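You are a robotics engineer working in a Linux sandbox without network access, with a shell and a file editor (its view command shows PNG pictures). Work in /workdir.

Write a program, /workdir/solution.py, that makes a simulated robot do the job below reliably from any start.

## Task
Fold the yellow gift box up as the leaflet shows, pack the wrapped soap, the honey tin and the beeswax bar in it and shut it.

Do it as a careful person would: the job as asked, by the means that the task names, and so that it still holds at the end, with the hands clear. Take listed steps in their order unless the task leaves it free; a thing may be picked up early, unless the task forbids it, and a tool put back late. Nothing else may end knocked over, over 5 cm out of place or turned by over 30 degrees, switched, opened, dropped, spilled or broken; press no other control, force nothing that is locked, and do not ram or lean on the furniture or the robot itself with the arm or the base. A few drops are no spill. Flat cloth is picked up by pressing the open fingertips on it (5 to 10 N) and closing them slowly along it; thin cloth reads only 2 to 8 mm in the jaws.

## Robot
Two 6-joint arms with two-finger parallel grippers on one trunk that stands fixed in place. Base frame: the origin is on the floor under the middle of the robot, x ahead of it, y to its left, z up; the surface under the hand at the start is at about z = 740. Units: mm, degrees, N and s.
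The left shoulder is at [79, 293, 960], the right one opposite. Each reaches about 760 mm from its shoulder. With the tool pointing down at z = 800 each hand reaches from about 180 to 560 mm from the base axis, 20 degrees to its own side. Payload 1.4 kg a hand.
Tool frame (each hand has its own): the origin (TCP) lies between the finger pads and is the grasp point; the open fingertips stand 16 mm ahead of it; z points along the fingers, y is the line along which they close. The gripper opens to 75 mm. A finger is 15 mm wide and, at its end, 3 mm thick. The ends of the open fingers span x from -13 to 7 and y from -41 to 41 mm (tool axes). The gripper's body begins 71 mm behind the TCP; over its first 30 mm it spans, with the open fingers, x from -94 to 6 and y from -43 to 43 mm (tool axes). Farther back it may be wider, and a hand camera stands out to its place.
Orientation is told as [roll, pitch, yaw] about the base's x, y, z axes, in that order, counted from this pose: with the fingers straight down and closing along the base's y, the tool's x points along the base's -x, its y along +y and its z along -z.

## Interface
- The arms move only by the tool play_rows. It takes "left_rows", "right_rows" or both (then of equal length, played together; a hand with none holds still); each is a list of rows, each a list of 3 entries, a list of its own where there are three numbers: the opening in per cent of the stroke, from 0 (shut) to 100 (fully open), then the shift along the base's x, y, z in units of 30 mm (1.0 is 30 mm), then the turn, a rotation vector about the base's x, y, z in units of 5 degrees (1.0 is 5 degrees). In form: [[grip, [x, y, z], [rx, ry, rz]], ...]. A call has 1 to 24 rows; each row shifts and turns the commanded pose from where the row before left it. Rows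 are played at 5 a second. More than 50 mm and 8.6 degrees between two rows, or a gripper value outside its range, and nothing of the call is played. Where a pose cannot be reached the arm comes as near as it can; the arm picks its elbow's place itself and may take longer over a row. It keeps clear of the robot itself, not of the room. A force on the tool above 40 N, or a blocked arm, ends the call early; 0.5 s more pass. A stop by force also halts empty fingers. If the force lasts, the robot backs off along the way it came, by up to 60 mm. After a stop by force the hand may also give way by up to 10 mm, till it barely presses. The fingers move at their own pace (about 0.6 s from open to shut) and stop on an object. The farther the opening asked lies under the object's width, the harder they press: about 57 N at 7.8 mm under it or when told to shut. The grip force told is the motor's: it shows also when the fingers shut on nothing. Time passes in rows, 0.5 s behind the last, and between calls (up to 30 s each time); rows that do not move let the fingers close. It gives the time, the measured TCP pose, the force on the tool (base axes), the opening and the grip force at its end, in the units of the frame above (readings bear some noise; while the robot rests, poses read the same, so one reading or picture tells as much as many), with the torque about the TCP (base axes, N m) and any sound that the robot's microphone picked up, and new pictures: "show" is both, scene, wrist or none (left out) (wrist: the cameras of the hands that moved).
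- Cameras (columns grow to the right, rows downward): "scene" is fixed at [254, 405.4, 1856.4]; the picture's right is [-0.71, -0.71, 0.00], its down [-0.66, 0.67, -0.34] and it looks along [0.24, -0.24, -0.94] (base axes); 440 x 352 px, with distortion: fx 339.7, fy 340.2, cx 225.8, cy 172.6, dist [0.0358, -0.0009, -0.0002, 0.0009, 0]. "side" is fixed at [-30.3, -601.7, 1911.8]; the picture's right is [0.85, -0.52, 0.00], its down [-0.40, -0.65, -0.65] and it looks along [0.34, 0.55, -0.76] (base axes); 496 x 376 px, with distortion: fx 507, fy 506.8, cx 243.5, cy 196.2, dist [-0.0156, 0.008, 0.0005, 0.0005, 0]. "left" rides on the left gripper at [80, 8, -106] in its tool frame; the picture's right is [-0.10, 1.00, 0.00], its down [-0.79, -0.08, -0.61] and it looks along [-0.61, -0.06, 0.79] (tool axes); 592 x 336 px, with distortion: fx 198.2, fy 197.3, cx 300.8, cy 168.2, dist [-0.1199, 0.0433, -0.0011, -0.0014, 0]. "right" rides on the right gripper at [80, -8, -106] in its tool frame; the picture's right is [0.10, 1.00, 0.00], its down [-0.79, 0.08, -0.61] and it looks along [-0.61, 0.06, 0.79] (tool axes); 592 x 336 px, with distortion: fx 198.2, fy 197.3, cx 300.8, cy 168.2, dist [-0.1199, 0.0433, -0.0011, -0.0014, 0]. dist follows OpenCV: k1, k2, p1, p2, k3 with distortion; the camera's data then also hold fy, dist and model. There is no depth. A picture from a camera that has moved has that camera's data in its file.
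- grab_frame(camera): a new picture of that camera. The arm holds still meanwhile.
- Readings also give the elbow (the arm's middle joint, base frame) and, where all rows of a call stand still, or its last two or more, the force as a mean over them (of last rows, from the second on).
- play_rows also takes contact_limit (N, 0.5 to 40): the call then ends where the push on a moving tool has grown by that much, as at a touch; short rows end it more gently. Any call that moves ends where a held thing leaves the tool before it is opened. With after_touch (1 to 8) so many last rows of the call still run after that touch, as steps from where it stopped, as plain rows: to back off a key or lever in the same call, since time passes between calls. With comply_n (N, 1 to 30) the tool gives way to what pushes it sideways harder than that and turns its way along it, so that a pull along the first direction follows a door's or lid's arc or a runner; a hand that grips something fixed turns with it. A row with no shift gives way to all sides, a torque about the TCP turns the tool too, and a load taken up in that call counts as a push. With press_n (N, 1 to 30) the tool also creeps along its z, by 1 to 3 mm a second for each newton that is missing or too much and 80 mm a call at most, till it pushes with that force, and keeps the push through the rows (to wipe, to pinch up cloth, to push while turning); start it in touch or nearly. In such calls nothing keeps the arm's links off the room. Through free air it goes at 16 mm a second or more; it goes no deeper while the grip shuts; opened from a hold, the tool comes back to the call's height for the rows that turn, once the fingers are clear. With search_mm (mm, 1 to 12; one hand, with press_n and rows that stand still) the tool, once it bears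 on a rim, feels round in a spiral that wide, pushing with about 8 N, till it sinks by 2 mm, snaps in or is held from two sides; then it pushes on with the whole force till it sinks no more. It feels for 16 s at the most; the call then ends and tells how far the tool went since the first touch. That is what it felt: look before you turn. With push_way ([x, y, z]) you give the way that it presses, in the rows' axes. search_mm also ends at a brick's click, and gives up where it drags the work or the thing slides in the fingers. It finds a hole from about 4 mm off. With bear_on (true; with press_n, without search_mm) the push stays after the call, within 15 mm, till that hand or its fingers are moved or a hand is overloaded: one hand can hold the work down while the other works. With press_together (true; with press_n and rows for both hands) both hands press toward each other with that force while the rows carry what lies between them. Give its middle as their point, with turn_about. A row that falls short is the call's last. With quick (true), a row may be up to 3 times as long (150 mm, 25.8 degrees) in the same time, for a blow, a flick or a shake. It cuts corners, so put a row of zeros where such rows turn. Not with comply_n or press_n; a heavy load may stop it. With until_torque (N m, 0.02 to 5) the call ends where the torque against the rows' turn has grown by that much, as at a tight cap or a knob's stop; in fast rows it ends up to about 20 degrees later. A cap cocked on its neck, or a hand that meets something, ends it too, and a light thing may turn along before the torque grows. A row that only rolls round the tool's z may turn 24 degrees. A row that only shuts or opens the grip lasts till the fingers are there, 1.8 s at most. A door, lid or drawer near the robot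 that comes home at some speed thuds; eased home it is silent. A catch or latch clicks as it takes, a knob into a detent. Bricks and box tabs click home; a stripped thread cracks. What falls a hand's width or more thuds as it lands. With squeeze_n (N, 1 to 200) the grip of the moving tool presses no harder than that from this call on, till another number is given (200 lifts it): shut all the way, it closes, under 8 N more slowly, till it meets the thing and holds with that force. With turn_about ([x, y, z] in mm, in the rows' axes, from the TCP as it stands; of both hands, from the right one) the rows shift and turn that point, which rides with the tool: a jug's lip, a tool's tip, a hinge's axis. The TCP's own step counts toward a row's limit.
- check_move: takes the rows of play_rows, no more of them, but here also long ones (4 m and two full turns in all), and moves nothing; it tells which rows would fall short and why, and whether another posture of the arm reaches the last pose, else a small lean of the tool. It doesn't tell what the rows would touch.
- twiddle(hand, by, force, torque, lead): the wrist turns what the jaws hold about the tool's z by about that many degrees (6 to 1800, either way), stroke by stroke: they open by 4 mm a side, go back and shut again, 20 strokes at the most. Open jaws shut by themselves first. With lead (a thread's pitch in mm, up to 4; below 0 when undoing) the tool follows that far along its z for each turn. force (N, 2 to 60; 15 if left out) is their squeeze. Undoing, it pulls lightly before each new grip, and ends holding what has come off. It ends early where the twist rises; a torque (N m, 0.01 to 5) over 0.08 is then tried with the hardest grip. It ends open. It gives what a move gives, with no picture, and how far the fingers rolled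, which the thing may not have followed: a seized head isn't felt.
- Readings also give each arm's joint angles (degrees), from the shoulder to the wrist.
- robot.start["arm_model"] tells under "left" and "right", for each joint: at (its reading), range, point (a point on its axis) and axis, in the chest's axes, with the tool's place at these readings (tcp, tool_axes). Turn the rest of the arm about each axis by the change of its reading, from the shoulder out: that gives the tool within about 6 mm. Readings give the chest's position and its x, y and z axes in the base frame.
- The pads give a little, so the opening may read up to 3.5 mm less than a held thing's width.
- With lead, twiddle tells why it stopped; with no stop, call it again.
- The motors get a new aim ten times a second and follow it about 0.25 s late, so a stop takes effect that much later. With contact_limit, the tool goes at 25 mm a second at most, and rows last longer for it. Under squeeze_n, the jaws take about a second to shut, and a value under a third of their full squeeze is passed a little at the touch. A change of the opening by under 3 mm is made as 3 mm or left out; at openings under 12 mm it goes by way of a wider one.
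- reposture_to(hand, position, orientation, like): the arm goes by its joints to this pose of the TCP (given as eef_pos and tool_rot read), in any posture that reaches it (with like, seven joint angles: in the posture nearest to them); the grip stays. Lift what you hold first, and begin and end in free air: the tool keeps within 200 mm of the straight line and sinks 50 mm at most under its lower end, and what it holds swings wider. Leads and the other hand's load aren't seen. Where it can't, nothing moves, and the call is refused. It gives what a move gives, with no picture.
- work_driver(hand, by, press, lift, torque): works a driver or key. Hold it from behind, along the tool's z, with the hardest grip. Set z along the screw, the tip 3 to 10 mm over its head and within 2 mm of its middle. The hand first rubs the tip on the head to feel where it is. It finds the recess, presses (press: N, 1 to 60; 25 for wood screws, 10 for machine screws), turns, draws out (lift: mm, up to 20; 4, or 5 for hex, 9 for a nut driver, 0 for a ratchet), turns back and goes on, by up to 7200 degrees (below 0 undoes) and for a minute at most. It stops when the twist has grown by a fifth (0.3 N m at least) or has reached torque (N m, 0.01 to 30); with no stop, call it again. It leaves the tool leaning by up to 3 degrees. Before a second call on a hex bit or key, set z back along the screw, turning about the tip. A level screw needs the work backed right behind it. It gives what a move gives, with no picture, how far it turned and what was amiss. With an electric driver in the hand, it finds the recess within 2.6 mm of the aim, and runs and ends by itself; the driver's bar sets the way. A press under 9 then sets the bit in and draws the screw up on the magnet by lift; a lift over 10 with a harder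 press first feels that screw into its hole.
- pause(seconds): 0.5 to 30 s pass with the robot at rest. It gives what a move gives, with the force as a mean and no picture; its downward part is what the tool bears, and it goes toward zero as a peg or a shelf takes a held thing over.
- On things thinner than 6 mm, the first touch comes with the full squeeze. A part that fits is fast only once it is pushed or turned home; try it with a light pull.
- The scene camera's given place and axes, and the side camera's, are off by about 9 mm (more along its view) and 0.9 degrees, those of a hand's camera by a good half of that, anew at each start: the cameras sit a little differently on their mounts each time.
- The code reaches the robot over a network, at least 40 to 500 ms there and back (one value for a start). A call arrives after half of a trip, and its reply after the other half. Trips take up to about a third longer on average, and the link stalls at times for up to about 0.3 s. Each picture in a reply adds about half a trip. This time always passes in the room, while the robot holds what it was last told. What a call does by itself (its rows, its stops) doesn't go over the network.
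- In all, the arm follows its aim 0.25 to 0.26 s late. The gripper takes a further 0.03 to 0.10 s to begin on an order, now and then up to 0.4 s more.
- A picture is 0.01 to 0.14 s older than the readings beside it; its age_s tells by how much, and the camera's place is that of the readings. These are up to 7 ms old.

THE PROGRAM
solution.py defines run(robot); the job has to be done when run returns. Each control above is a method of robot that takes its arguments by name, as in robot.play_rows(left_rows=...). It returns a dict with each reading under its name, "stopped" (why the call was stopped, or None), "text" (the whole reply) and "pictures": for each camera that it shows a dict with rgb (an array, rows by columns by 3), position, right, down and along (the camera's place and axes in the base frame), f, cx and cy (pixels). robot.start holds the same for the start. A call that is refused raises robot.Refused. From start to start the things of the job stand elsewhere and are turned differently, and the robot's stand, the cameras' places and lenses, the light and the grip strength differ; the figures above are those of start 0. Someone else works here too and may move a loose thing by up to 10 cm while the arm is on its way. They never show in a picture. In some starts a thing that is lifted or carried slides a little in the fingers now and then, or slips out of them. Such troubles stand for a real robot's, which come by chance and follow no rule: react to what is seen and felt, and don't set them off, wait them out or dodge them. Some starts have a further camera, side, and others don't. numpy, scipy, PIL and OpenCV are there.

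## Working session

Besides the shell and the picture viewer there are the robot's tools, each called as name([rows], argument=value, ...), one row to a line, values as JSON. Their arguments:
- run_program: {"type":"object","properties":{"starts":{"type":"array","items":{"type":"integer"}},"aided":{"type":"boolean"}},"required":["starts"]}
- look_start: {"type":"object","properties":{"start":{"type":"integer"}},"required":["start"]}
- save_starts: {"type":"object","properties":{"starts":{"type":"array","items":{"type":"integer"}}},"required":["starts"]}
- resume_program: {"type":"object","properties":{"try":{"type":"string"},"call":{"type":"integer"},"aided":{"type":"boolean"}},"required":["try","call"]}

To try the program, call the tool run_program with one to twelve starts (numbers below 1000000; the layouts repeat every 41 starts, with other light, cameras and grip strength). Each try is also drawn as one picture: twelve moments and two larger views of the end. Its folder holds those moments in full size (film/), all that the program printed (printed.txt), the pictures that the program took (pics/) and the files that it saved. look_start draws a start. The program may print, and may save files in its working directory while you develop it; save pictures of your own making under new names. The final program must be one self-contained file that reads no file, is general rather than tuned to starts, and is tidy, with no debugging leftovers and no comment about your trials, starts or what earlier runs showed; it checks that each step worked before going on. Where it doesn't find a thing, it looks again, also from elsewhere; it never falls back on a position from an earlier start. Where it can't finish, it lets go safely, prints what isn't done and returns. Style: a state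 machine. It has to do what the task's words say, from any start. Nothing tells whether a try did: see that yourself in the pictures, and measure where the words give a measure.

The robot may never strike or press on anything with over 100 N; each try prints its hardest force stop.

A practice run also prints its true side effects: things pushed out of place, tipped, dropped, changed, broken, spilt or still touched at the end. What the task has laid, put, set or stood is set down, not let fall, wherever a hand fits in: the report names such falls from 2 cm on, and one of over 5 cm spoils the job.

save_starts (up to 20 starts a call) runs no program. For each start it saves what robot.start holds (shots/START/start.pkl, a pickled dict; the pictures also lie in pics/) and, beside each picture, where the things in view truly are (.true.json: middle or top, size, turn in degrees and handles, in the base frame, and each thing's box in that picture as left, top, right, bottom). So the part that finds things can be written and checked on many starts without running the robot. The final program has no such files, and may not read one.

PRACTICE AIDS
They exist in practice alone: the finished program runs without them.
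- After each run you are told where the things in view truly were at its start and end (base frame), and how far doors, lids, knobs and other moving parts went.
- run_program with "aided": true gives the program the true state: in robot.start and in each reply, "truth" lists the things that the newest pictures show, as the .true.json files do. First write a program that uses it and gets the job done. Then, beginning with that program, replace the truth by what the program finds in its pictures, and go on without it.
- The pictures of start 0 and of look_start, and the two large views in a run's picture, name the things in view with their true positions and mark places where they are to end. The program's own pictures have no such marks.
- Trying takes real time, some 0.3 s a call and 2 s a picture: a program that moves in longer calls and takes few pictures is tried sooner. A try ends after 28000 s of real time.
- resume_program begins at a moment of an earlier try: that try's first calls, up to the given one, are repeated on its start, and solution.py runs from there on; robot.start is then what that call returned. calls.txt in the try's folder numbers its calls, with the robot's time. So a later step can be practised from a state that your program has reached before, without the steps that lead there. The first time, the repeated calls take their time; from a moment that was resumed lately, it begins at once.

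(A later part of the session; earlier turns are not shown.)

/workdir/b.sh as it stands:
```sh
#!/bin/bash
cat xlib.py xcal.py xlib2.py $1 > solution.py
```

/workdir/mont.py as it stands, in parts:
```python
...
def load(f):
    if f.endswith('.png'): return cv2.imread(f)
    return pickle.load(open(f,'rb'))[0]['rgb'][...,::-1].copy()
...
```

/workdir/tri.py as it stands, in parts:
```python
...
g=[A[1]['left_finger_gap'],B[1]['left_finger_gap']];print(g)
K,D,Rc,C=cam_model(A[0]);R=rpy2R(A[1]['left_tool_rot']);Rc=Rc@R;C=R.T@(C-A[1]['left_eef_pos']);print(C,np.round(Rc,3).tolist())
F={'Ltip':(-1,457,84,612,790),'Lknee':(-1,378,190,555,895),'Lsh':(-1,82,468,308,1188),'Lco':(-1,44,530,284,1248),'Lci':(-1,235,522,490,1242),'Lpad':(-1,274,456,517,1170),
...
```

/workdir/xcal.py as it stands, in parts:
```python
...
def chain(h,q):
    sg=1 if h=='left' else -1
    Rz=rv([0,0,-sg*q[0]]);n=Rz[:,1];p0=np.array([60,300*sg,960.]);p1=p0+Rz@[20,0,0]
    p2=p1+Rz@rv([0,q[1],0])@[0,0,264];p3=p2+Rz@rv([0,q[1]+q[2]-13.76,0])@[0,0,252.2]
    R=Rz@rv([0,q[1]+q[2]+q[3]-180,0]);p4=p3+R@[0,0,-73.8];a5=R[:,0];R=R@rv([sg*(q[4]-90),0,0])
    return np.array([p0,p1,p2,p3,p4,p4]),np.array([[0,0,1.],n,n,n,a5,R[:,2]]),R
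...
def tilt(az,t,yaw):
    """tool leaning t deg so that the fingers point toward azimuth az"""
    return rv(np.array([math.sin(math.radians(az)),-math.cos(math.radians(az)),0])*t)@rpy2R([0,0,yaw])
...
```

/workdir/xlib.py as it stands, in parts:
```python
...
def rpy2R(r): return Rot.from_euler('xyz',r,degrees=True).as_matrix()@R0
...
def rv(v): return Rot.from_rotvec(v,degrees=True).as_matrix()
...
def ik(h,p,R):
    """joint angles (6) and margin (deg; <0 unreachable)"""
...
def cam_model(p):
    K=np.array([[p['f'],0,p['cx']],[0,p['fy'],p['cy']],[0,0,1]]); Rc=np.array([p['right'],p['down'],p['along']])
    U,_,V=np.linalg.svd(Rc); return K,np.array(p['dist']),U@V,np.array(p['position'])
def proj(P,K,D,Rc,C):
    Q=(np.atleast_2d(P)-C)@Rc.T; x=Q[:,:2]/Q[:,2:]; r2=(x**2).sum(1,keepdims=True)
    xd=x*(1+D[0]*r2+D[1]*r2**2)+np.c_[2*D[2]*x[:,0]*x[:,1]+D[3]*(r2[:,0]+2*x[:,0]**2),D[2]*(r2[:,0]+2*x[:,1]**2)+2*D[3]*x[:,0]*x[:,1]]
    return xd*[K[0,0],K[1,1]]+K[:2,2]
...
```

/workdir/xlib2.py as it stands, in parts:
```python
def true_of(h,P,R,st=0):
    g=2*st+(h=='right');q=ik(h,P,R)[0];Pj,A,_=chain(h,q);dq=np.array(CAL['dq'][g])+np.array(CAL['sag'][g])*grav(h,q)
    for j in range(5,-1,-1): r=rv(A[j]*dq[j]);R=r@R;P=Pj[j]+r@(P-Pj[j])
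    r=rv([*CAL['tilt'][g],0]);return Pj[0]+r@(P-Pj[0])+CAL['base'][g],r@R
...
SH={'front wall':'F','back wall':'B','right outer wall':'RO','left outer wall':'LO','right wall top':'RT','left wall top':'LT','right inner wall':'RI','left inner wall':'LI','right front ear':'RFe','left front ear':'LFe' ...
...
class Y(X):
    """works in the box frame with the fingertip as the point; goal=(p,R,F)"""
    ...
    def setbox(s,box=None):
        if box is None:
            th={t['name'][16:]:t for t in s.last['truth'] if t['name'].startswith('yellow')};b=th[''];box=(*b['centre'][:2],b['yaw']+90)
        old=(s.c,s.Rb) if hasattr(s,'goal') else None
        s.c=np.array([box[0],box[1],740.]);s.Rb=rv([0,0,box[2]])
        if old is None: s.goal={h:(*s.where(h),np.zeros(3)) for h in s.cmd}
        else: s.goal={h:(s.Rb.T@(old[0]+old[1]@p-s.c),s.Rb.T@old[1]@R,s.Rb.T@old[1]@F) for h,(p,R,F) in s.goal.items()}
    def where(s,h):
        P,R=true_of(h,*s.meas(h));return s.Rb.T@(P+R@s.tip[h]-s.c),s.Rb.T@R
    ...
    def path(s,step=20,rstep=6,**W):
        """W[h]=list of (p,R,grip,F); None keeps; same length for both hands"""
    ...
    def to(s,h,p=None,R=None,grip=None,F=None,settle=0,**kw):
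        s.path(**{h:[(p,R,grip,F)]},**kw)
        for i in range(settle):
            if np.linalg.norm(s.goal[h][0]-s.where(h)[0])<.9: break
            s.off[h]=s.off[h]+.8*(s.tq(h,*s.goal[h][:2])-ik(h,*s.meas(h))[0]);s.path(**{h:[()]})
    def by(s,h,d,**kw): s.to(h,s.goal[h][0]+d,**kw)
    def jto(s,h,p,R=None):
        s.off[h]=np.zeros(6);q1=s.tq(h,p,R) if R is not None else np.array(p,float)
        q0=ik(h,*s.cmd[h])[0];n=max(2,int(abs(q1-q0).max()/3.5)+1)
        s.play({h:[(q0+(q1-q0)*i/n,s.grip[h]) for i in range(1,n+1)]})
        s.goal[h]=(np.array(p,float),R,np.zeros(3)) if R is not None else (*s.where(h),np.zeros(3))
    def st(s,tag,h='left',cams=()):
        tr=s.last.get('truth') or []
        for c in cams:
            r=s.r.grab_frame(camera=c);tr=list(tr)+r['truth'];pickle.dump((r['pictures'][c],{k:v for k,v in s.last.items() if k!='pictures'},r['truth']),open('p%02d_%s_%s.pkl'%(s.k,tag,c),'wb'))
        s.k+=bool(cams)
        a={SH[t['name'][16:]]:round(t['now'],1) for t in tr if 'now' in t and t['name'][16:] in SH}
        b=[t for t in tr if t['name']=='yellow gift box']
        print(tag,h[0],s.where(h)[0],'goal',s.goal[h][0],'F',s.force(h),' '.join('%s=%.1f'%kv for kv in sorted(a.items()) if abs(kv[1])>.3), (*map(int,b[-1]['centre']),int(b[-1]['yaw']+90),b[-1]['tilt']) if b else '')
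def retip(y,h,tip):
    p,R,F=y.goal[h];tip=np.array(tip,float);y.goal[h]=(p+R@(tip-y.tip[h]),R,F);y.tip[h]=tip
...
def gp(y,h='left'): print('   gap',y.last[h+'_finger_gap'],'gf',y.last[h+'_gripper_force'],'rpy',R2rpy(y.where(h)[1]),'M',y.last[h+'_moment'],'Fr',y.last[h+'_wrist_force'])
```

run_program(starts=[0], aided=true)

```text
start 0: the program ran to its end; ended at 28 s after 11 calls; force stops 0; side effects: none; picture: runs/015_start0/film.png
truly, at the start (base frame, mm): yellow gift box middle [371.0, 201.0, 741.0], turned -100.0 degrees; wrapped soap middle [510.0, -228.0, 756.0], turned -108.0 degrees; yellow gift box inside top [375.0, 200.0, 743.0], turned -100.0 degrees; honey tin middle [338.0, -181.0, 757.0], turned -105.0 degrees; beeswax bar middle [425.0, -204.0, 756.0], turned -101.0 degrees; goods board middle [425.0, -204.0, 744.0], turned -105.0 degrees; yellow gift box front wall middle [284.0, 216.0, 741.0], turned to 0.0 degrees (shut 90.0, open 0.0); yellow gift box back wall middle [458.0, 186.0, 741.0], turned to -0.0 degrees (shut 90.0, open 0.0); yellow gift box right outer wall middle [349.0, 78.0, 741.0], turned to -0.0 degrees (shut 90.0, open 0.0); yellow gift box right front ear middle [267.0, 110.0, 741.0], turned to -0.0 degrees (shut 90.0, open 0.0); yellow gift box right back ear middle [437.0, 80.0, 741.0], turned to 0.0 degrees (shut 90.0, open 0.0); yellow gift box left front ear middle [304.0, 322.0, 741.0], turned to -0.0 degrees (shut 90.0, open 0.0); yellow gift box left outer wall middle [392.0, 324.0, 741.0], turned to -0.0 degrees (shut 90.0, open 0.0); yellow gift box right wall top middle [342.0, 39.0, 741.0], turned to 0.0 degrees (shut 90.0, open 0.0); yellow gift box left back ear middle [474.0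, 292.0, 741.0], turned to 0.0 degrees (shut 90.0, open 0.0); yellow gift box left wall top middle [399.0, 363.0, 741.0], turned to 0.0 degrees (shut 90.0, open 0.0)
truly, at the end (base frame, mm): yellow gift box middle [371.0, 201.0, 741.0], turned -100.0 degrees; wrapped soap middle [510.0, -228.0, 756.0], turned -108.0 degrees; yellow gift box inside top [375.0, 200.0, 743.0], turned -100.0 degrees; honey tin middle [338.0, -181.0, 757.0], turned -105.0 degrees; beeswax bar middle [425.0, -204.0, 756.0], turned -101.0 degrees; goods board middle [425.0, -204.0, 744.0], turned -105.0 degrees; yellow gift box right inner wall middle [336.0, 0.0, 741.0], turned to 0.0 degrees (shut 90.0, open 0.0); yellow gift box right wall top middle [342.0, 39.0, 741.0], turned to 0.0 degrees (shut 90.0, open 0.0); yellow gift box right outer wall middle [349.0, 78.0, 741.0], turned to -0.0 degrees (shut 90.0, open 0.0); yellow gift box right back ear middle [437.0, 80.0, 741.0], turned to 0.0 degrees (shut 90.0, open 0.0); yellow gift box right lid wing middle [524.0, 69.0, 741.0], turned to 0.0 degrees (shut 90.0, open 0.0); yellow gift box right front ear middle [267.0, 110.0, 741.0], turned to -0.0 degrees (shut 90.0, open 0.0); yellow gift box back wall middle [458.0, 186.0, 741.0], turned to -0.0 degrees (shut 90.0, open 0.0); yellow gift box front wall middle [284.0, 216.0, 741.0], turned to 0.0 degrees (shut 90.0, open 0.0); yellow gift box lid middle [543.0, 171.0, 741.0], turned to -0.0 degrees (shut 90.0, open 0.0); yellow gift box left back ear middle [474.0, 292.0, 741.0], turned to 0.0 degrees (shut 90.0, open 0.0)
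truly, parts that move: yellow gift box front wall turns from 90 (shut) to 0 (open) degrees: 0 at the start, 0 to 0 on the way, 0 at the end; yellow gift box back wall turns from 90 (shut) to 0 (open) degrees: -0 at the start, -0 to -0 on the way, -0 at the end; yellow gift box right outer wall turns from 90 (shut) to 0 (open) degrees: -0 at the start, -0 to -0 on the way, -0 at the end; yellow gift box right front ear turns from 90 (shut) to 0 (open) degrees: -0 at the start, -0 to -0 on the way, -0 at the end; yellow gift box right back ear turns from 90 (shut) to 0 (open) degrees: 0 at the start, 0 to 0 on the way, 0 at the end; yellow gift box left front ear turns from 90 (shut) to 0 (open) degrees: -0 at the start, -0 to -0 on the way, -0 at the end; yellow gift box left outer wall turns from 90 (shut) to 0 (open) degrees: -0 at the start, -0 to -0 on the way, -0 at the end; yellow gift box right wall top turns from 90 (shut) to 0 (open) degrees: 0 at the start, 0 to 0 on the way, 0 at the end
h0 l [379.4  50.  227.2] goal [380.  50. 230.] F [-0.6  1.5  1.4]  (371, 201, 741, -10, 0)
h1 l [379.4  50.2 227.2] goal [380.  50. 230.] F [-0.6  1.3  1.4]  (371, 201, 741, -10, 0)
h2 l [379.2  50.2 227.2] goal [380.  50. 230.] F [-0.6  1.4  1.4]  (371, 201, 741, -10, 0)
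h3 l [379.2  50.2 227.2] goal [380.  50. 230.] F [-0.6  1.4  1.4]  (371, 201, 741, -10, 0)
```

```bash
cd /workdir; cat > handview.py <<'EOF'
exec(open('xlib.py').read());exec(open('xcal.py').read());exec(open('xlib2.py').read())
import glob
out=[]
for k,(plane,off) in enumerate((('xz',20),('yz',-60),('yz',60))):
    p,rd,_=pickle.load(open(glob.glob('runs/015*/p0%d*'%k)[0],'rb'))
    K,D,Rc,C=cam_model(p)
    Pl,Rl=np.array(rd['left_eef_pos']),rpy2R(rd['left_tool_rot']);Pt,Rt=true_of('left',Pl,Rl)
    C=Pt+Rt@Rl.T@(C-Pl);Rc=Rc@Rl@Rt.T
    P,R=true_of('right',np.array(rd['right_eef_pos']),rpy2R(rd['right_tool_rot']))
    s=2.5;u=np.arange(-150,150,1/s);z=np.arange(-280,40,1/s);U,Z=np.meshgrid(u,z)
    Q=np.stack([U,0*U+off,Z],-1) if plane=='xz' else np.stack([0*U+off,U,Z],-1)
    uv=proj(Q.reshape(-1,3)@R.T+P,K,D,Rc,C).reshape(*U.shape,2).astype(np.float32)
    im=cv2.remap((255*(p['rgb'][...,::-1]/255.)**.6).astype(np.uint8),uv[...,0],uv[...,1],cv2.INTER_CUBIC)
    for a in range(-150,150,50): cv2.line(im,(int((a+150)*s),0),(int((a+150)*s),2000),(0,255,0),1);cv2.putText(im,str(a),(int((a+150)*s)+2,14),0,.5,(255,0,0),2)
    for a in range(-250,40,50): cv2.line(im,(0,int((a+280)*s)),(2000,int((a+280)*s)),(0,255,0),1);cv2.putText(im,str(a),(2,int((a+280)*s)),0,.5,(255,0,0),2)
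    out.append(im)
cv2.imwrite('v/m.png',cv2.resize(np.hstack(out),None,fx=.8,fy=.8,interpolation=cv2.INTER_AREA))
EOF
python handview.py
```

```text
(no output)
```

View /workdir/v/m.png

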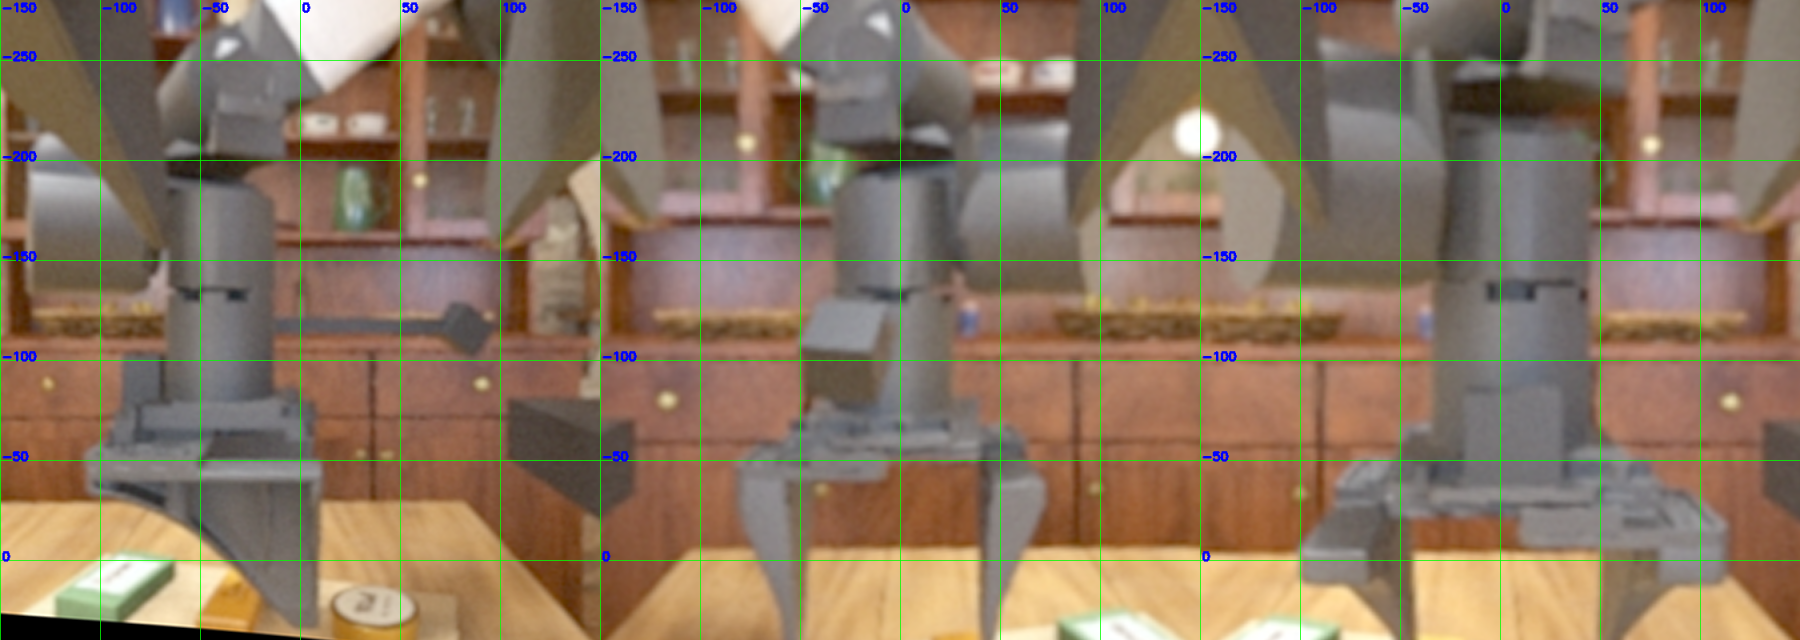

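```bash
cd /workdir
cat lay.py
```

```text
from xlib import *
import json,glob
ims=[]
for i in range(40):
    s=pickle.load(open('shots/%d/start.pkl'%i,'rb'));p=s['pictures']['scene'];K,D,Rc,C=cam_model(p)
    X_,Y_=np.meshgrid(np.arange(1000,50,-5.),np.arange(750,-600,-5.),indexing='ij')
    uv=proj(np.c_[X_.ravel(),Y_.ravel(),np.full(X_.size,742)],K,D,Rc,C).astype(np.float32)
    im=cv2.remap(p['rgb'][...,::-1],uv[:,0].reshape(X_.shape),uv[:,1].reshape(X_.shape),cv2.INTER_LINEAR)
    f=lambda x,y:(int((750-y)/5),int((1000-x)/5))
    cv2.line(im,f(1000,0),f(50,0),(255,255,255),1);cv2.line(im,f(400,750),f(400,-600),(255,255,255),1)
    for y in(300,-300): cv2.circle(im,f(60,y),106,(255,128,0),1)
    cv2.putText(im,str(i),(3,14),0,.5,(255,0,0),2);ims.append(im)
    th={}
    for g in glob.glob('shots/%d/pics/*.true.json'%i):
        for t in json.load(open(g))['things']: th[t['name']]=t
ims+=[ims[0]*0]*2
cv2.imwrite('v/a.png',np.vstack([np.hstack(ims[j*7:j*7+7]) for j in range(6)]))
```

View /workdir/v/a.png

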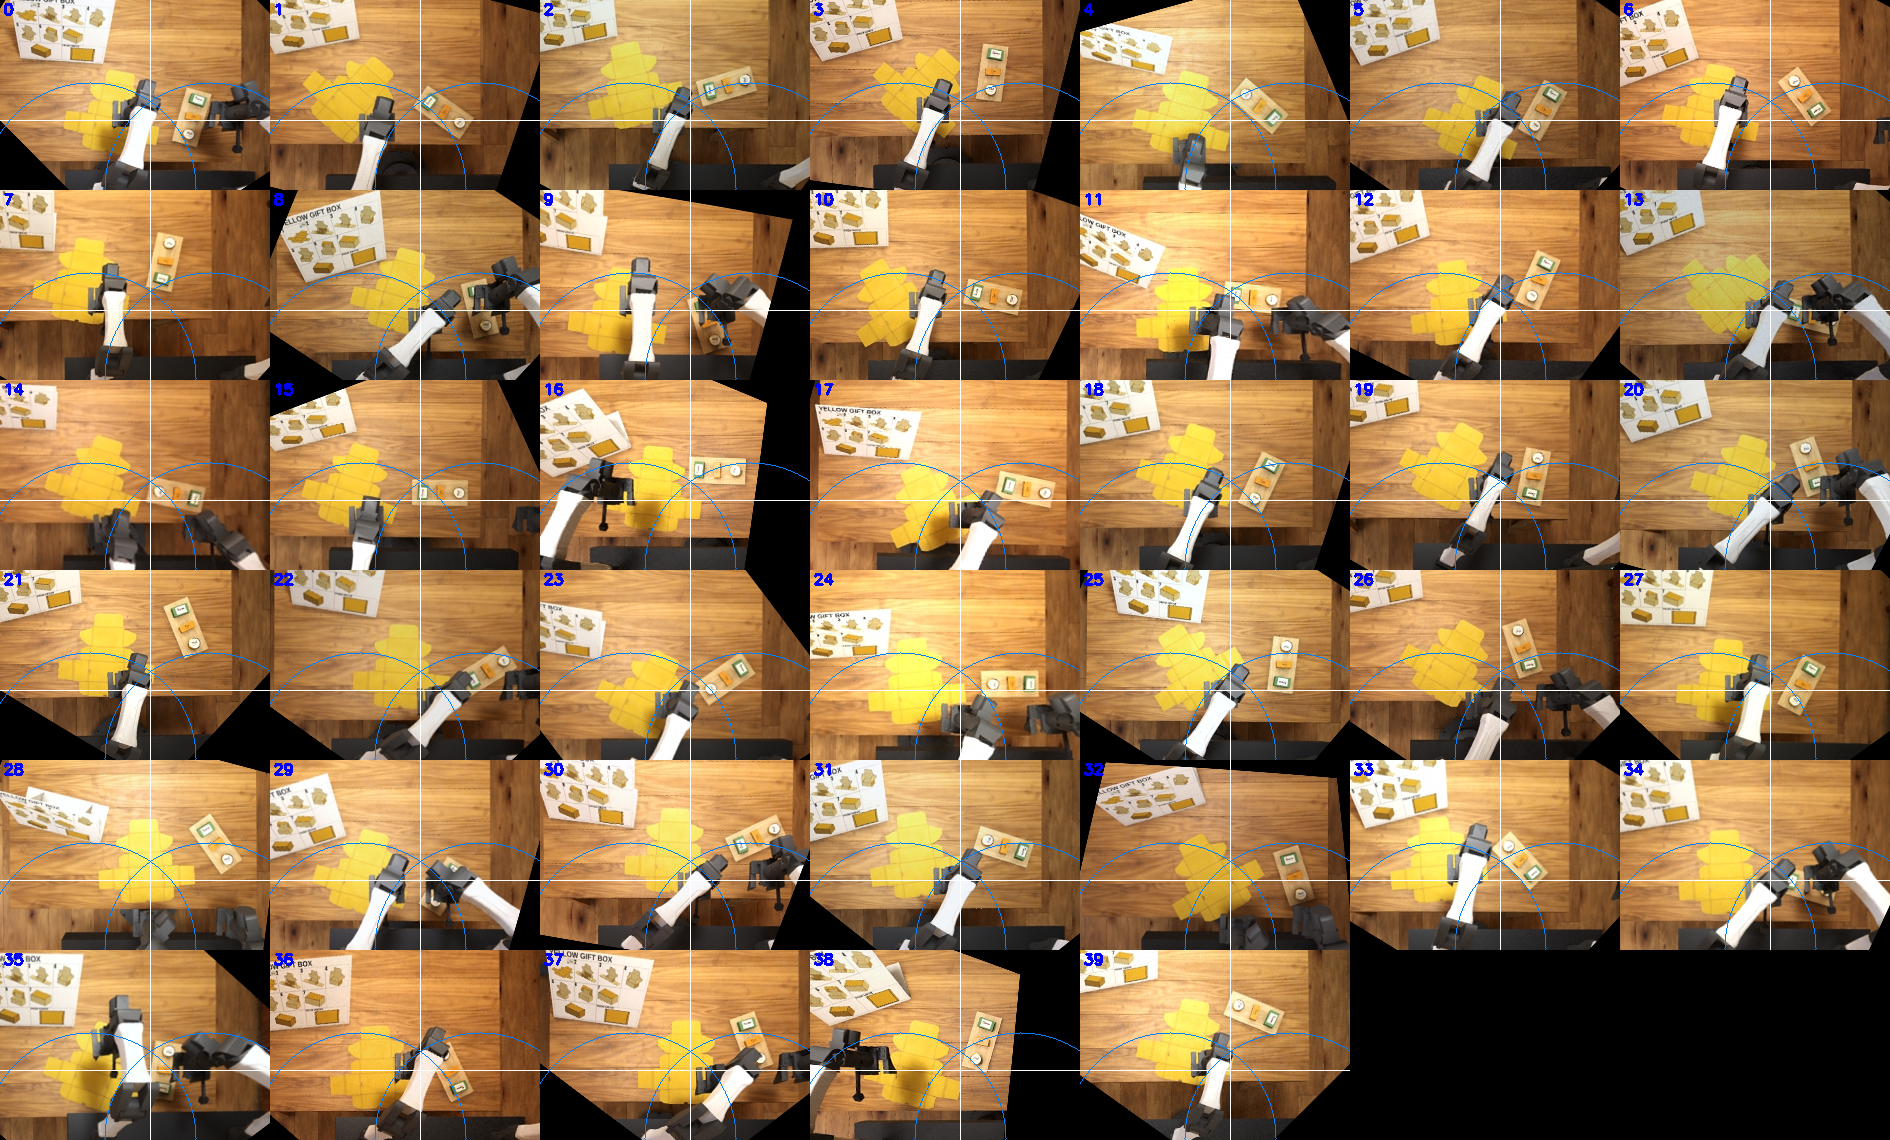

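```bash
cd /workdir
cat > xbox.py <<'EOF'
def _pan():
    P={'base':(None,None,None,[(-51.5,-88.3),(51.5,-88.3),(51.5,88.3),(-51.5,88.3)]),
     'F':('base',(-51.5,0),(-1,0),[(-51.5,-84.9),(-51.5,84.9),(-125,84.9),(-125,10),(-118,7),(-115,0),(-118,-7),(-125,-10),(-125,-84.9)]),
     'B':('base',(51.5,0),(1,0),[(51.5,-84.9),(124.7,-84.9),(124.7,84.9),(51.5,84.9)]),
     'Lid':('B',(124.7,0),(1,0),[(124.7,-77),(224,-77),(224,77),(124.7,77)]),
     'Tk':('Lid',(224,0),(1,0),[(224,-73),(277,-71),(287,-63),(291,-52),(291,52),(287,63),(277,71),(224,73)])}
    for n,s in(('L',1),('R',-1)):
        m=lambda pts,a=1:[(a*x,s*y) for x,y in pts]
        ear=[(53.5,84.9),(53.5,126),(58,132),(106,132),(121.5,108),(122.5,84.9)]
        P[n+'Fe']=('F',(0,s*84.9),(0,s),m(ear,-1));P[n+'Be']=('B',(0,s*84.9),(0,s),m(ear))
        P[n+'W']=('Lid',(0,s*77),(0,s),m([(127,77),(127,86),(137,111),(153,130),(168,140),(186,141.5),(193,140),(214,80),(215,77)]))
        P[n+'O']=('base',(0,s*88.3),(0,s),m([(-52.5,88.3),(52.5,88.3),(52.5,161.4),(-52.5,161.4)]))
        P[n+'T']=(n+'O',(0,s*161.4),(0,s),m([(-52.5,161.4),(52.5,161.4),(52.5,168.1),(-52.5,168.1)]))
        P[n+'I']=(n+'T',(0,s*168.1),(0,s),m([(-48,168.1),(48,168.1),(46,240),(-46,240)]))
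    return P
PAN=_pan()
def frames(a):
    T={}
    for n,(par,pt,d,_) in PAN.items():
        if par is None: T[n]=(np.eye(3),np.array([0,0,1.5]));continue
        R=rv(np.cross([*d,0],[0,0,1.])*a.get(n,0));p=np.array([*pt,0.]);Rp,tp=T[par];T[n]=(Rp@R,tp+Rp@(p-R@p))
    return T
def onp(a,n,x,y,z=0): R,t=frames(a)[n];return R@[x,y,z]+t
def cloud(h,gap):
    C={};zs=np.arange(16,-56,-6.);th=np.interp(-zs,[-16,13,55],[3,7,24]);xf=np.interp(-zs,[-16,17,50,55],[-8,-22,-47,-60])
    C['fing']=np.array([(x,s*(gap/2+t*k),z) for z,t,f in zip(zs,th,xf) for x in np.linspace(f,7,3) for k in(0,1) for s in(1,-1) if z<0])
    C['tip']=np.array([(x,s*(gap/2+t*k),z) for z,t,f in zip(zs,th,xf) for x in np.linspace(f,7,3) for k in(0,1) for s in(1,-1) if z>=0])
    g=lambda X,Y_,Z:np.array(np.meshgrid(X,Y_,Z)).reshape(3,-1).T
    C['body']=np.r_[g(np.linspace(-94,6,11),np.linspace(-43,43,9),[-71,-85,-100]),g(np.linspace(-94,7,11),np.array([-1,-.5,.5,1])*(gap/2+24),[-60,-68]),
      np.array([(-44+29*math.cos(a),29*math.sin(a),z) for a in np.arange(0,6.2,.5) for z in range(-110,-210,-15)])]
    s=8 if h=='left' else -8
    C['cam']=np.r_[g([66,80,96],s+np.array([-21,0,21]),[-102,-115,-128]),g(np.arange(-10,70,10),[s-6,s+6],[-120])]
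    return C
def clear(h,p,R,gap,a,tip=(0,0,16)):
    """least distance of each hand part to each panel (box frame)"""
    T=frames(a);out={}
    for part,Q in cloud(h,gap).items():
        Q=(Q-tip)@R.T+p;out[part,'table']=Q[:,2].min()
        for n,(Rn,tn) in T.items():
            L=(Q-tn)@Rn;V=np.array(PAN[n][3],float);E=np.roll(V,-1,0)-V;W=L[:,None,:2]-V
            u=np.clip((W*E).sum(2)/(E*E).sum(1),0,1);d=np.linalg.norm(W-u[...,None]*E,axis=2).min(1)
            cr=((W[...,1]>0)!=(np.roll(W[...,1],-1,1)>0))&(W[...,0]<E[:,0]*W[...,1]/np.where(E[:,1]==0,1e-9,E[:,1]))
            d[cr.sum(1)%2==1]=0;out[part,n]=np.hypot(d,L[:,2]).min()-1.5
    return out
def near(o,lim=8,skip=('tip',)): return ' '.join('%s/%s:%d'%(*k,v) for k,v in o.items() if v<lim and k[0] not in skip)
def margin(h,box,p,R,tip=(0,0,16)):
    Rb=rv([0,0,box[2]]);R=Rb@R;return ik(h,np.array([box[0],box[1],740])+Rb@np.array(p,float)-R@np.array(tip,float),R)[1]
EOF
cat > b.sh <<'EOF'
#!/bin/bash
cat xlib.py xcal.py xbox.py xlib2.py $( [ -f xops.py ] && echo xops.py ) $1 > solution.py
EOF
cat > o1.py <<'EOF'
for f in('xlib','xcal','xbox'): exec(open(f+'.py').read())
boxes=[(380,150,-10),(380,200,-25),(400,280,-25),(430,330,-30),(340,230,-20)]
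def M(h,p,R,tip=(0,0,16)): return [int(margin(h,b,p,R,tip)) for b in boxes]
print('E-op right wing, left hand')
for pit in(0,15,25):
  for roll in(0,35): print(pit,roll,M('left',[178,-79,3],rv([-roll,0,0])@tilt(0,pit,0),(-1,39,16)))
print('back swing right hand')
for az,t in((90,55),(75,55),(105,55),(90,65)):
  R=tilt(az,t,az-90)
  for th,s,y in((0,178,-150),(20,170,-110),(45,150,-80),(70,120,-70),(90,115,-65),(110,115,-65),(135,115,-65)):
    a={'B':th};p=onp(a,'B',s,y,-6) if th else np.array([s,y,3])
    print(az,t,th,p,M('right',p,R),near(clear('right',p,R,0,a),5))
EOF
python o1.py
```

```text
E-op right wing, left hand
0 0 [-65, -23, -11, -8, 19]
0 35 [-26, -22, -26, -47, 24]
15 0 [-11, 36, 46, 47, 55]
15 35 [36, 38, 35, 17, 53]
25 0 [33, 56, 64, 65, 71]
25 35 [56, 54, 50, 45, 55]
back swing right hand
90 55 0 [ 178 -150    3] [39, 51, 51, 44, 51] 
90 55 20 [ 164.9 -110.    36.4] [41, 54, 48, 42, 54] fing/RW:-1
90 55 45 [125.4 -80.   66.9] [44, 49, 44, 39, 49] fing/RW:-1
90 55 70 [ 80.6 -70.   63.8] [47, 45, 41, 36, 45] fing/B:2 fing/RBe:1 fing/RW:2 body/RW:-1
90 55 90 [ 57.5 -65.   65. ] [49, 43, 39, 34, 43] fing/B:0 fing/Lid:0 fing/RBe:0 fing/RW:0 body/RW:-1
90 55 110 [ 35.4 -65.   63.2] [50, 41, 38, 33, 41] fing/B:0 fing/Lid:2 fing/RBe:0 fing/RW:1
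90 55 135 [ 10.8 -65.   50.6] [52, 39, 36, 31, 39] fing/B:3 fing/RBe:4 fing/RW:4
75 55 0 [ 178 -150    3] [48, 44, 39, 33, 44] 
75 55 20 [ 164.9 -110.    36.4] [52, 41, 36, 31, 41] fing/RW:-1
75 55 45 [125.4 -80.   66.9] [53, 37, 33, 28, 37] fing/RW:-1
75 55 70 [ 80.6 -70.   63.8] [49, 33, 29, 25, 33] fing/B:3 fing/Lid:4 fing/RBe:3 fing/RW:-1 body/RW:-1
75 55 90 [ 57.5 -65.   65. ] [47, 31, 28, 23, 31] fing/B:3 fing/Lid:2 fing/RBe:4 fing/RW:3 body/RW:0
75 55 110 [ 35.4 -65.   63.2] [46, 29, 26, 22, 29] fing/B:1 fing/Lid:0 fing/RBe:4 fing/RW:-1 body/RW:-1
75 55 135 [ 10.8 -65.   50.6] [44, 27, 25, 20, 27] fing/B:1 fing/Lid:2 fing/RW:0
105 55 0 [ 178 -150    3] [9, 41, 45, 46, 41] 
105 55 20 [ 164.9 -110.    36.4] [13, 43, 43, 34, 43] fing/RW:-1
105 55 45 [125.4 -80.   66.9] [32, 47, 43, 29, 47] fing/RW:-1 body/RW:4
105 55 70 [ 80.6 -70.   63.8] [38, 51, 50, 33, 51] fing/B:2 fing/RBe:1 fing/RW:-1 body/RW:0
105 55 90 [ 57.5 -65.   65. ] [39, 53, 52, 35, 53] fing/B:1 fing/Lid:0 fing/RBe:2 fing/RW:0
105 55 110 [ 35.4 -65.   63.2] [40, 54, 50, 38, 55] fing/B:4 fing/RBe:4
105 55 135 [ 10.8 -65.   50.6] [41, 52, 48, 41, 52] 
90 65 0 [ 178 -150    3] [30, 41, 46, 41, 42] body/table:0
90 65 20 [ 164.9 -110.    36.4] [33, 46, 44, 39, 47] fing/RW:-1
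90 65 45 [125.4 -80.   66.9] [37, 44, 41, 36, 44] fing/RW:-1
90 65 70 [ 80.6 -70.   63.8] [40, 41, 38, 34, 41] fing/B:1 fing/RBe:0 fing/RW:2 body/RW:-1
90 65 90 [ 57.5 -65.   65. ] [42, 40, 37, 33, 40] fing/B:0 fing/Lid:0 fing/RBe:0 fing/RW:0 body/RW:-1
90 65 110 [ 35.4 -65.   63.2] [44, 37, 35, 32, 38] fing/B:-1 fing/Lid:2 fing/RBe:0 fing/RW:1
90 65 135 [ 10.8 -65.   50.6] [46, 33, 34, 30, 34] fing/B:1 fing/RBe:1 fing/RW:4
```

```bash
cd /workdir; cat > xops.py <<'EOF'
Z=np.array([0,0,1.]);NF=np.zeros(3)
def angles(y): return {SH[t['name'][16:]]:t['now'] for t in y.last['truth'] if 'now' in t and t['name'][16:] in SH}
def wait(y,t): y.last=y.r.pause(seconds=t)
def park(y,h,g=0):
    y.grip[h]=g;retip(y,h,[0,0,16]);sg=1 if h=='left' else -1
    y.jto(h,y.Rb.T@(np.array([300,330*sg,990])-y.c),y.Rb.T@tilt(0,0,0))
def hold(y,h,p,R,N=14):
    y.grip[h]=0;retip(y,h,[0,0,16]);p=np.array([*p,3.]);up=-R[:,2]
    y.jto(h,p+120*Z,R);y.to(h,p+10*Z,settle=2);y.to(h,p);y.to(h,F=-N*Z);y.st('hold',h)
def unhold(y,h):
    y.to(h,F=NF);y.by(h,120*Z)
def crease(y,h,p,d,sg,pit,roll=35,N=13,T=3):
    """p: anchor point, d: unit direction to the free edge, sg: +1 if the anchor is the +y finger"""
    d=np.array([*d,0.]);ax=np.cross(d,Z);yaw=math.degrees(math.atan2(-sg*d[1],-sg*d[0]))-90
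    RR=lambda a:rv(ax*a)@rv([0,0,yaw])@tilt(0,pit,0)
    p=np.array([*p,3.]);y.grip[h]=100;retip(y,h,[0 if not pit else 7*np.sign(pit),39*sg,16])
    y.jto(h,p+100*Z,RR(-2));y.to(h,p+10*Z,settle=2);y.to(h,p);y.to(h,F=-N*Z);y.st('down',h)
    y.path(**{h:[(None,None,70)]},squeeze_n=7);retip(y,h,[y.tip[h][0],sg*(y.last[h+'_finger_gap']/2+1.5),16]);gp(y,h)
    y.to(h,None,RR(roll),rstep=5);wait(y,T);y.st('rolled',h);gp(y,h)
    y.path(**{h:[(None,None,100)]},squeeze_n=200);y.to(h,F=NF);y.by(h,50*Z);y.to(h,y.goal[h][0]+60*Z,RR(0));y.st('creased',h);retip(y,h,[0,0,16]);y.setbox()
def drag(y,h,to,N=14):
    y.grip[h]=100;y.jto(h,[0,0,60],tilt(0,0,0));y.to(h,[0,0,3]);y.to(h,F=-N*Z)
    d=y.Rb.T@(np.array([*to,740])-y.c);u=d/np.linalg.norm(d)
    y.to(h,F=N*(.45*u-Z));y.st('pull');y.by(h,d,step=10);y.st('dragged');y.to(h,F=-N*Z);y.to(h,F=NF);y.by(h,80*Z);y.st('up',cams=[h]);y.setbox()
EOF
cat > e9.py <<'EOF'
def run(robot):
    y=Y(robot);h='left'
    drag(y,h,(420,170))
    crease(y,h,(-56,35),(-1,0),1,0,32)
    hold(y,'right',(25,-30),tilt(70,35,60));y.setbox()
    y.grip[h]=0
    R=lambda t:tilt(0,t,-90)
    def P(a,r=62):
        t=math.radians(a);return np.array([-51.5-r*math.cos(t)-4*math.sin(t),35,2+r*math.sin(t)-3*math.cos(t)])
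    y.jto(h,[-140,35,60],R(25));y.to(h,[-138,35,6],settle=2);y.st('before')
    y.to(h,[-116,35,5]);y.st('in')
    y.path(left=[([-112,35,15],),([-105,35,30],),(P(50),R(25))]);y.st('50')
    y.path(left=[(P(a),R(max(0,(110-a)/2.4))) for a in(65,80,95,110,125)]);y.st('125')
    y.to(h,P(137),F=[3,0,-3]);y.st('135');wait(y,8);y.st('135')
    y.to(h,F=NF);y.path(left=[(P(a),) for a in(120,100,80)]+[([-100,35,110],)]);y.st('front',cams=[h])
    unhold(y,'right');y.st('end')
EOF
./b.sh e9.py
```

```text
(no output)
```

run_program(starts=[0], aided=true)

```text
start 0: the program ran to its end; ended at 79 s after 40 calls; force stops 0; side effects: none; picture: runs/016_start0/film.png
truly, at the start (base frame, mm): yellow gift box middle [371.0, 201.0, 741.0], turned -100.0 degrees; wrapped soap middle [510.0, -228.0, 756.0], turned -108.0 degrees; yellow gift box inside top [375.0, 200.0, 743.0], turned -100.0 degrees; honey tin middle [338.0, -181.0, 757.0], turned -105.0 degrees; beeswax bar middle [425.0, -204.0, 756.0], turned -101.0 degrees; goods board middle [425.0, -204.0, 744.0], turned -105.0 degrees; yellow gift box front wall middle [284.0, 216.0, 741.0], turned to 0.0 degrees (shut 90.0, open 0.0); yellow gift box back wall middle [458.0, 186.0, 741.0], turned to -0.0 degrees (shut 90.0, open 0.0); yellow gift box right outer wall middle [349.0, 78.0, 741.0], turned to -0.0 degrees (shut 90.0, open 0.0); yellow gift box right front ear middle [267.0, 110.0, 741.0], turned to -0.0 degrees (shut 90.0, open 0.0); yellow gift box right back ear middle [437.0, 80.0, 741.0], turned to 0.0 degrees (shut 90.0, open 0.0); yellow gift box left front ear middle [304.0, 322.0, 741.0], turned to -0.0 degrees (shut 90.0, open 0.0); yellow gift box left outer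 wall middle [392.0, 324.0, 741.0], turned to -0.0 degrees (shut 90.0, open 0.0); yellow gift box right wall top middle [342.0, 39.0, 741.0], turned to 0.0 degrees (shut 90.0, open 0.0); yellow gift box left back ear middle [474.0, 292.0, 741.0], turned to 0.0 degrees (shut 90.0, open 0.0); yellow gift box left wall top middle [399.0, 363.0, 741.0], turned to 0.0 degrees (shut 90.0, open 0.0)
truly, at the end (base frame, mm): yellow gift box middle [405.0, 179.0, 741.0], turned -99.0 degrees; wrapped soap middle [510.0, -228.0, 756.0], turned -108.0 degrees; yellow gift box inside top [409.0, 178.0, 743.0], turned -99.0 degrees; honey tin middle [338.0, -181.0, 757.0], turned -105.0 degrees; beeswax bar middle [425.0, -204.0, 756.0], turned -101.0 degrees; yellow gift box back wall middle [492.0, 165.0, 741.0], turned to -0.0 degrees (shut 90.0, open 0.0); yellow gift box right outer wall middle [386.0, 55.0, 742.0], turned to 0.0 degrees (shut 90.0, open 0.0); yellow gift box right back ear middle [474.0, 59.0, 742.0], turned to 0.0 degrees (shut 90.0, open 0.0); yellow gift box front wall middle [319.0, 193.0, 742.0], turned to 0.0 degrees (shut 90.0, open 0.0); yellow gift box left front ear middle [337.0, 299.0, 742.0], turned to 0.0 degrees (shut 90.0, open 0.0); yellow gift box right wall top middle [379.0, 16.0, 742.0], turned to -0.0 degrees (shut 90.0, open 0.0); yellow gift box right front ear middle [303.0, 86.0, 742.0], turned to 0.1 degrees (shut 90.0, open 0.0); yellow gift box lid middle [578.0, 152.0, 742.0], turned to 0.0 degrees (shut 90.0, open 0.0); yellow gift box left back ear middle [508.0, 272.0, 742.0], turned to 0.0 degrees (shut 90.0, open 0.0); yellow gift box right lid wing middle [560.0, 49.0, 742.0], turned to 0.0 degrees (shut 90.0, open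 0.0); yellow gift box right inner wall middle [373.0, -22.0, 742.0], turned to -0.0 degrees (shut 90.0, open 0.0)
truly, parts that move: yellow gift box front wall turns from 90 (shut) to 0 (open) degrees: 0 at the start, 0 to 0 on the way, 0 at the end; yellow gift box back wall turns from 90 (shut) to 0 (open) degrees: -0 at the start, -0.1 to -0 on the way, -0 at the end; yellow gift box right outer wall turns from 90 (shut) to 0 (open) degrees: -0 at the start, -0 to -0 on the way, 0 at the end; yellow gift box right front ear turns from 90 (shut) to 0 (open) degrees: -0 at the start, -0 to 0.1 on the way, 0.1 at the end; yellow gift box right back ear turns from 90 (shut) to 0 (open) degrees: 0 at the start, 0 to 0 on the way, 0 at the end; yellow gift box left front ear turns from 90 (shut) to 0 (open) degrees: -0 at the start, -0 to -0 on the way, 0 at the end; yellow gift box left outer wall turns from 90 (shut) to 0 (open) degrees: -0 at the start, -0 to -0 on the way, 0 at the end; yellow gift box right wall top turns from 90 (shut) to 0 (open) degrees: 0 at the start, 0 to 0 on the way, -0 at the end
pull l [ 2.9 -1.6  2.9] goal [0. 0. 3.] F [  5.6  -2.4 -13.4]  (371, 201, 741, -10, 0)
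dragged l [ 47.8 -21.5   2.2] goal [ 53.6 -22.    3. ] F [  6.1  -2.5 -12.7]  (405, 180, 741, -9, 0)
up l [ 52.7 -20.6  79.5] goal [ 53.6 -22.   83. ] F [ 0.1 -0.   1.1]  (407, 179, 741, -9, 0)
down l [-59.   33.9   2.1] goal [-56.  35.   3.] F [  0.6   0.3 -15.2]  (407, 179, 742, -9, 0)
   gap 66.0 gf 5.0 rpy [  1.9  -0.3 -90.1] M [-0.08, -0.54, 0.03] Fr [-0.8, 0.3, 11.5]
rolled l [-52.9  33.6  -1.2] goal [-60.5  35.    2.8] F [ -1.1  -0.3 -11.9]  (405, 179, 742, -9, 0)
   gap 53.9 gf 0.0 rpy [-30.2  -0.2 -90.7] M [0.07, -0.27, -0.04] Fr [-1.4, -0.5, 12.0]
creased l [-59.9  35.4 111.1] goal [-60.5  35.  112.8] F [-0.1  0.1  0.4]  (405, 179, 742, -9, 0)
hold r [ 23.1 -31.2   0.9] goal [ 25. -30.   3.] F [  0.2   1.4 -15. ]  (405, 179, 741, -9, 0)
before l [-139.3   36.     5. ] goal [-138.   35.    6.] F [-1.4 -0.1  2.5]  (405, 179, 741, -9, 0)
in l [-116.1   36.4    5.3] goal [-116.   35.    5.] F [-1.2 -0.4  2.7]  (405, 179, 741, -9, 0)
50 l [-96.   35.8  46.3] goal [-94.4  35.   47.6] F [0.1 0.  0.5]  (405, 179, 741, -9, 0)
TEXT ['left hand out of reach, approached as far as the arm can: row 7 (row 7: the arm would meet the other arm; short by 5.0 mm and 2.0 degrees)', 'the left forearm leant on something, up to 8 N']
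125 l [-56.4  35.4  66. ] goal [-19.2  35.   54.5] F [-3.8 -2.1 16.2]  (405, 179, 741, -9, 0)
TEXT ['left hand out of reach, approached as far as the arm can: row 1 (row 1: the arm would meet the other arm; short by 14.0 mm and 2.0 degrees)', 'the left forearm leant on something, up to 8 N']
135 l [-55.4  36.2  65.3] goal [-8.9 35.  46.5] F [-0.  -2.2 13. ]  (405, 179, 741, -9, 0)
135 l [-55.3  36.3  65.2] goal [-8.9 35.  46.5] F [-0.  -2.3 13.1]  (405, 179, 741, -9, 0)
TEXT ['the left forearm leant on something, up to 7 N']
front l [-156.5   38.9  125.4] goal [-100.   35.  110.] F [ 4.5 -1.6  5.1]  (405, 179, 741, -9, 0)
end l [-156.5   38.6  125.9] goal [-100.   35.  110.] F [ 4.7 -1.4  4.2]  (405, 179, 741, -9, 0)
```

```bash
cd /workdir; cat >> xbox.py <<'EOF'
def caps(h,box,p,R,tip=(0,0,16)):
    """arm as spheres (x,y,z,r) in the base frame"""
    Rb=rv([0,0,box[2]]);R=Rb@R;P=np.array([box[0],box[1],740])+Rb@np.array(p,float)-R@np.array(tip,float)
    q=ik(h,P,R)[0];J,A,_=chain(h,q);S=[]
    def seg(a,b,r,n=5): S.extend([*(a+(b-a)*t),r] for t in np.linspace(0,1,n))
    seg(J[1],J[2],45,7);seg(J[2],J[3],40,7);seg(J[3],J[4],38,3);u=A[4]
    seg(J[4],J[4]+65*u,35,3);seg(P+R@[-44,0,-190],P+R@[-44,0,-100],32,4)
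    for yy in(-25,25): seg(P+R@[-76,yy,-82],P+R@[-12,yy,-82],27,3)
    seg(P+R@[0,0,-118],P+R@[80,0,-115],12,4);seg(P+R@[80,-10,-115],P+R@[80,10,-115],22,2);seg(P+R@[0,0,8],P+R@[-18,0,-45],12,3)
    return np.array(S)
def apart(a,b): return (np.linalg.norm(a[:,None,:3]-b[None,:,:3],axis=2)-a[:,None,3]-b[None,:,3]).min()
def lean(vx,vy,yaw):
    """fingers pointing along (tan vx, tan vy, -1)"""
    v=np.tan(np.radians([vx,vy]));return tilt(math.degrees(math.atan2(v[1],v[0])),math.degrees(math.atan(np.hypot(*v))),yaw)
EOF
cat > o1.py <<'EOF'
for f in('xlib','xcal','xbox'): exec(open(f+'.py').read())
b=(405,179,-9)
print('fail case',apart(caps('left',b,[-56,35,66],tilt(0,0,-90)),caps('right',b,[25,-30,3],tilt(70,35,60))))
boxes=[(405,179,-9),(400,100,0),(400,280,-25),(420,330,-20),(400,230,15)]
def P(a,r=62):
    t=math.radians(a);return np.array([-51.5-r*math.cos(t)-4*math.sin(t),35,2+r*math.sin(t)-3*math.cos(t)])
for RH in((70,45,0),(70,45,-30),(90,45,0),(60,50,-20)):
  for ly,yaw in((0,70),(-20,70),(-30,60)):
    print(RH,ly,yaw,[[int(min(margin('left',b,P(a),lean(t,ly,yaw)) for a,t in((5,25),(135,0)))),int(margin('right',b,[25,-25,3],tilt(*RH))),int(min(apart(caps('left',b,P(a),lean(t,ly,yaw)),caps('right',b,[25,-25,3],tilt(*RH))) for a,t in((5,25),(90,10),(135,0))))] for b in boxes],near(clear('right',[25,-25,3],tilt(*RH),0,{'F':135})))
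EOF
python o1.py
```

```text
fail case -16.295452333659966
(70, 45, 0) 0 70 [[11, 60, 49], [13, 63, 50], [28, 40, 28], [35, 3, 32], [5, 20, 50]] fing/base:7 fing/F:2 body/F:2 body/RFe:0
(70, 45, 0) -20 70 [[16, 60, 65], [9, 63, 65], [28, 40, 65], [23, 3, 65], [0, 20, 65]] fing/base:7 fing/F:2 body/F:2 body/RFe:0
(70, 45, 0) -30 60 [[23, 60, 65], [10, 63, 65], [18, 40, 65], [11, 3, 65], [-231, 20, 65]] fing/base:7 fing/F:2 body/F:2 body/RFe:0
(70, 45, -30) 0 70 [[11, 31, 34], [13, 46, 34], [28, 10, 34], [35, 14, 34], [5, 27, 34]] fing/base:6 fing/F:2 body/F:-1 body/RFe:0
(70, 45, -30) -20 70 [[16, 31, 65], [9, 46, 65], [28, 10, 65], [23, 14, 65], [0, 27, 65]] fing/base:6 fing/F:2 body/F:-1 body/RFe:0
(70, 45, -30) -30 60 [[23, 31, 65], [10, 46, 65], [18, 10, 65], [11, 14, 65], [-231, 27, 65]] fing/base:6 fing/F:2 body/F:-1 body/RFe:0
(90, 45, 0) 0 70 [[11, 52, 60], [13, 50, 60], [28, 38, 60], [35, -11, 60], [5, -32, 60]] 
(90, 45, 0) -20 70 [[16, 52, 66], [9, 50, 66], [28, 38, 66], [23, -11, 66], [0, -32, 66]] 
(90, 45, 0) -30 60 [[23, 52, 66], [10, 50, 66], [18, 38, 66], [11, -11, 66], [-231, -32, 66]] 
(60, 50, -20) 0 70 [[11, 41, 41], [13, 54, 54], [28, 22, 24], [35, 24, 27], [5, 43, 54]] fing/base:6 fing/F:0 body/F:0 body/RFe:-1
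(60, 50, -20) -20 70 [[16, 41, 65], [9, 54, 65], [28, 22, 65], [23, 24, 65], [0, 43, 65]] fing/base:6 fing/F:0 body/F:0 body/RFe:-1
(60, 50, -20) -30 60 [[23, 41, 65], [10, 54, 65], [18, 22, 65], [11, 24, 65], [-231, 43, 65]] fing/base:6 fing/F:0 body/F:0 body/RFe:-1
```

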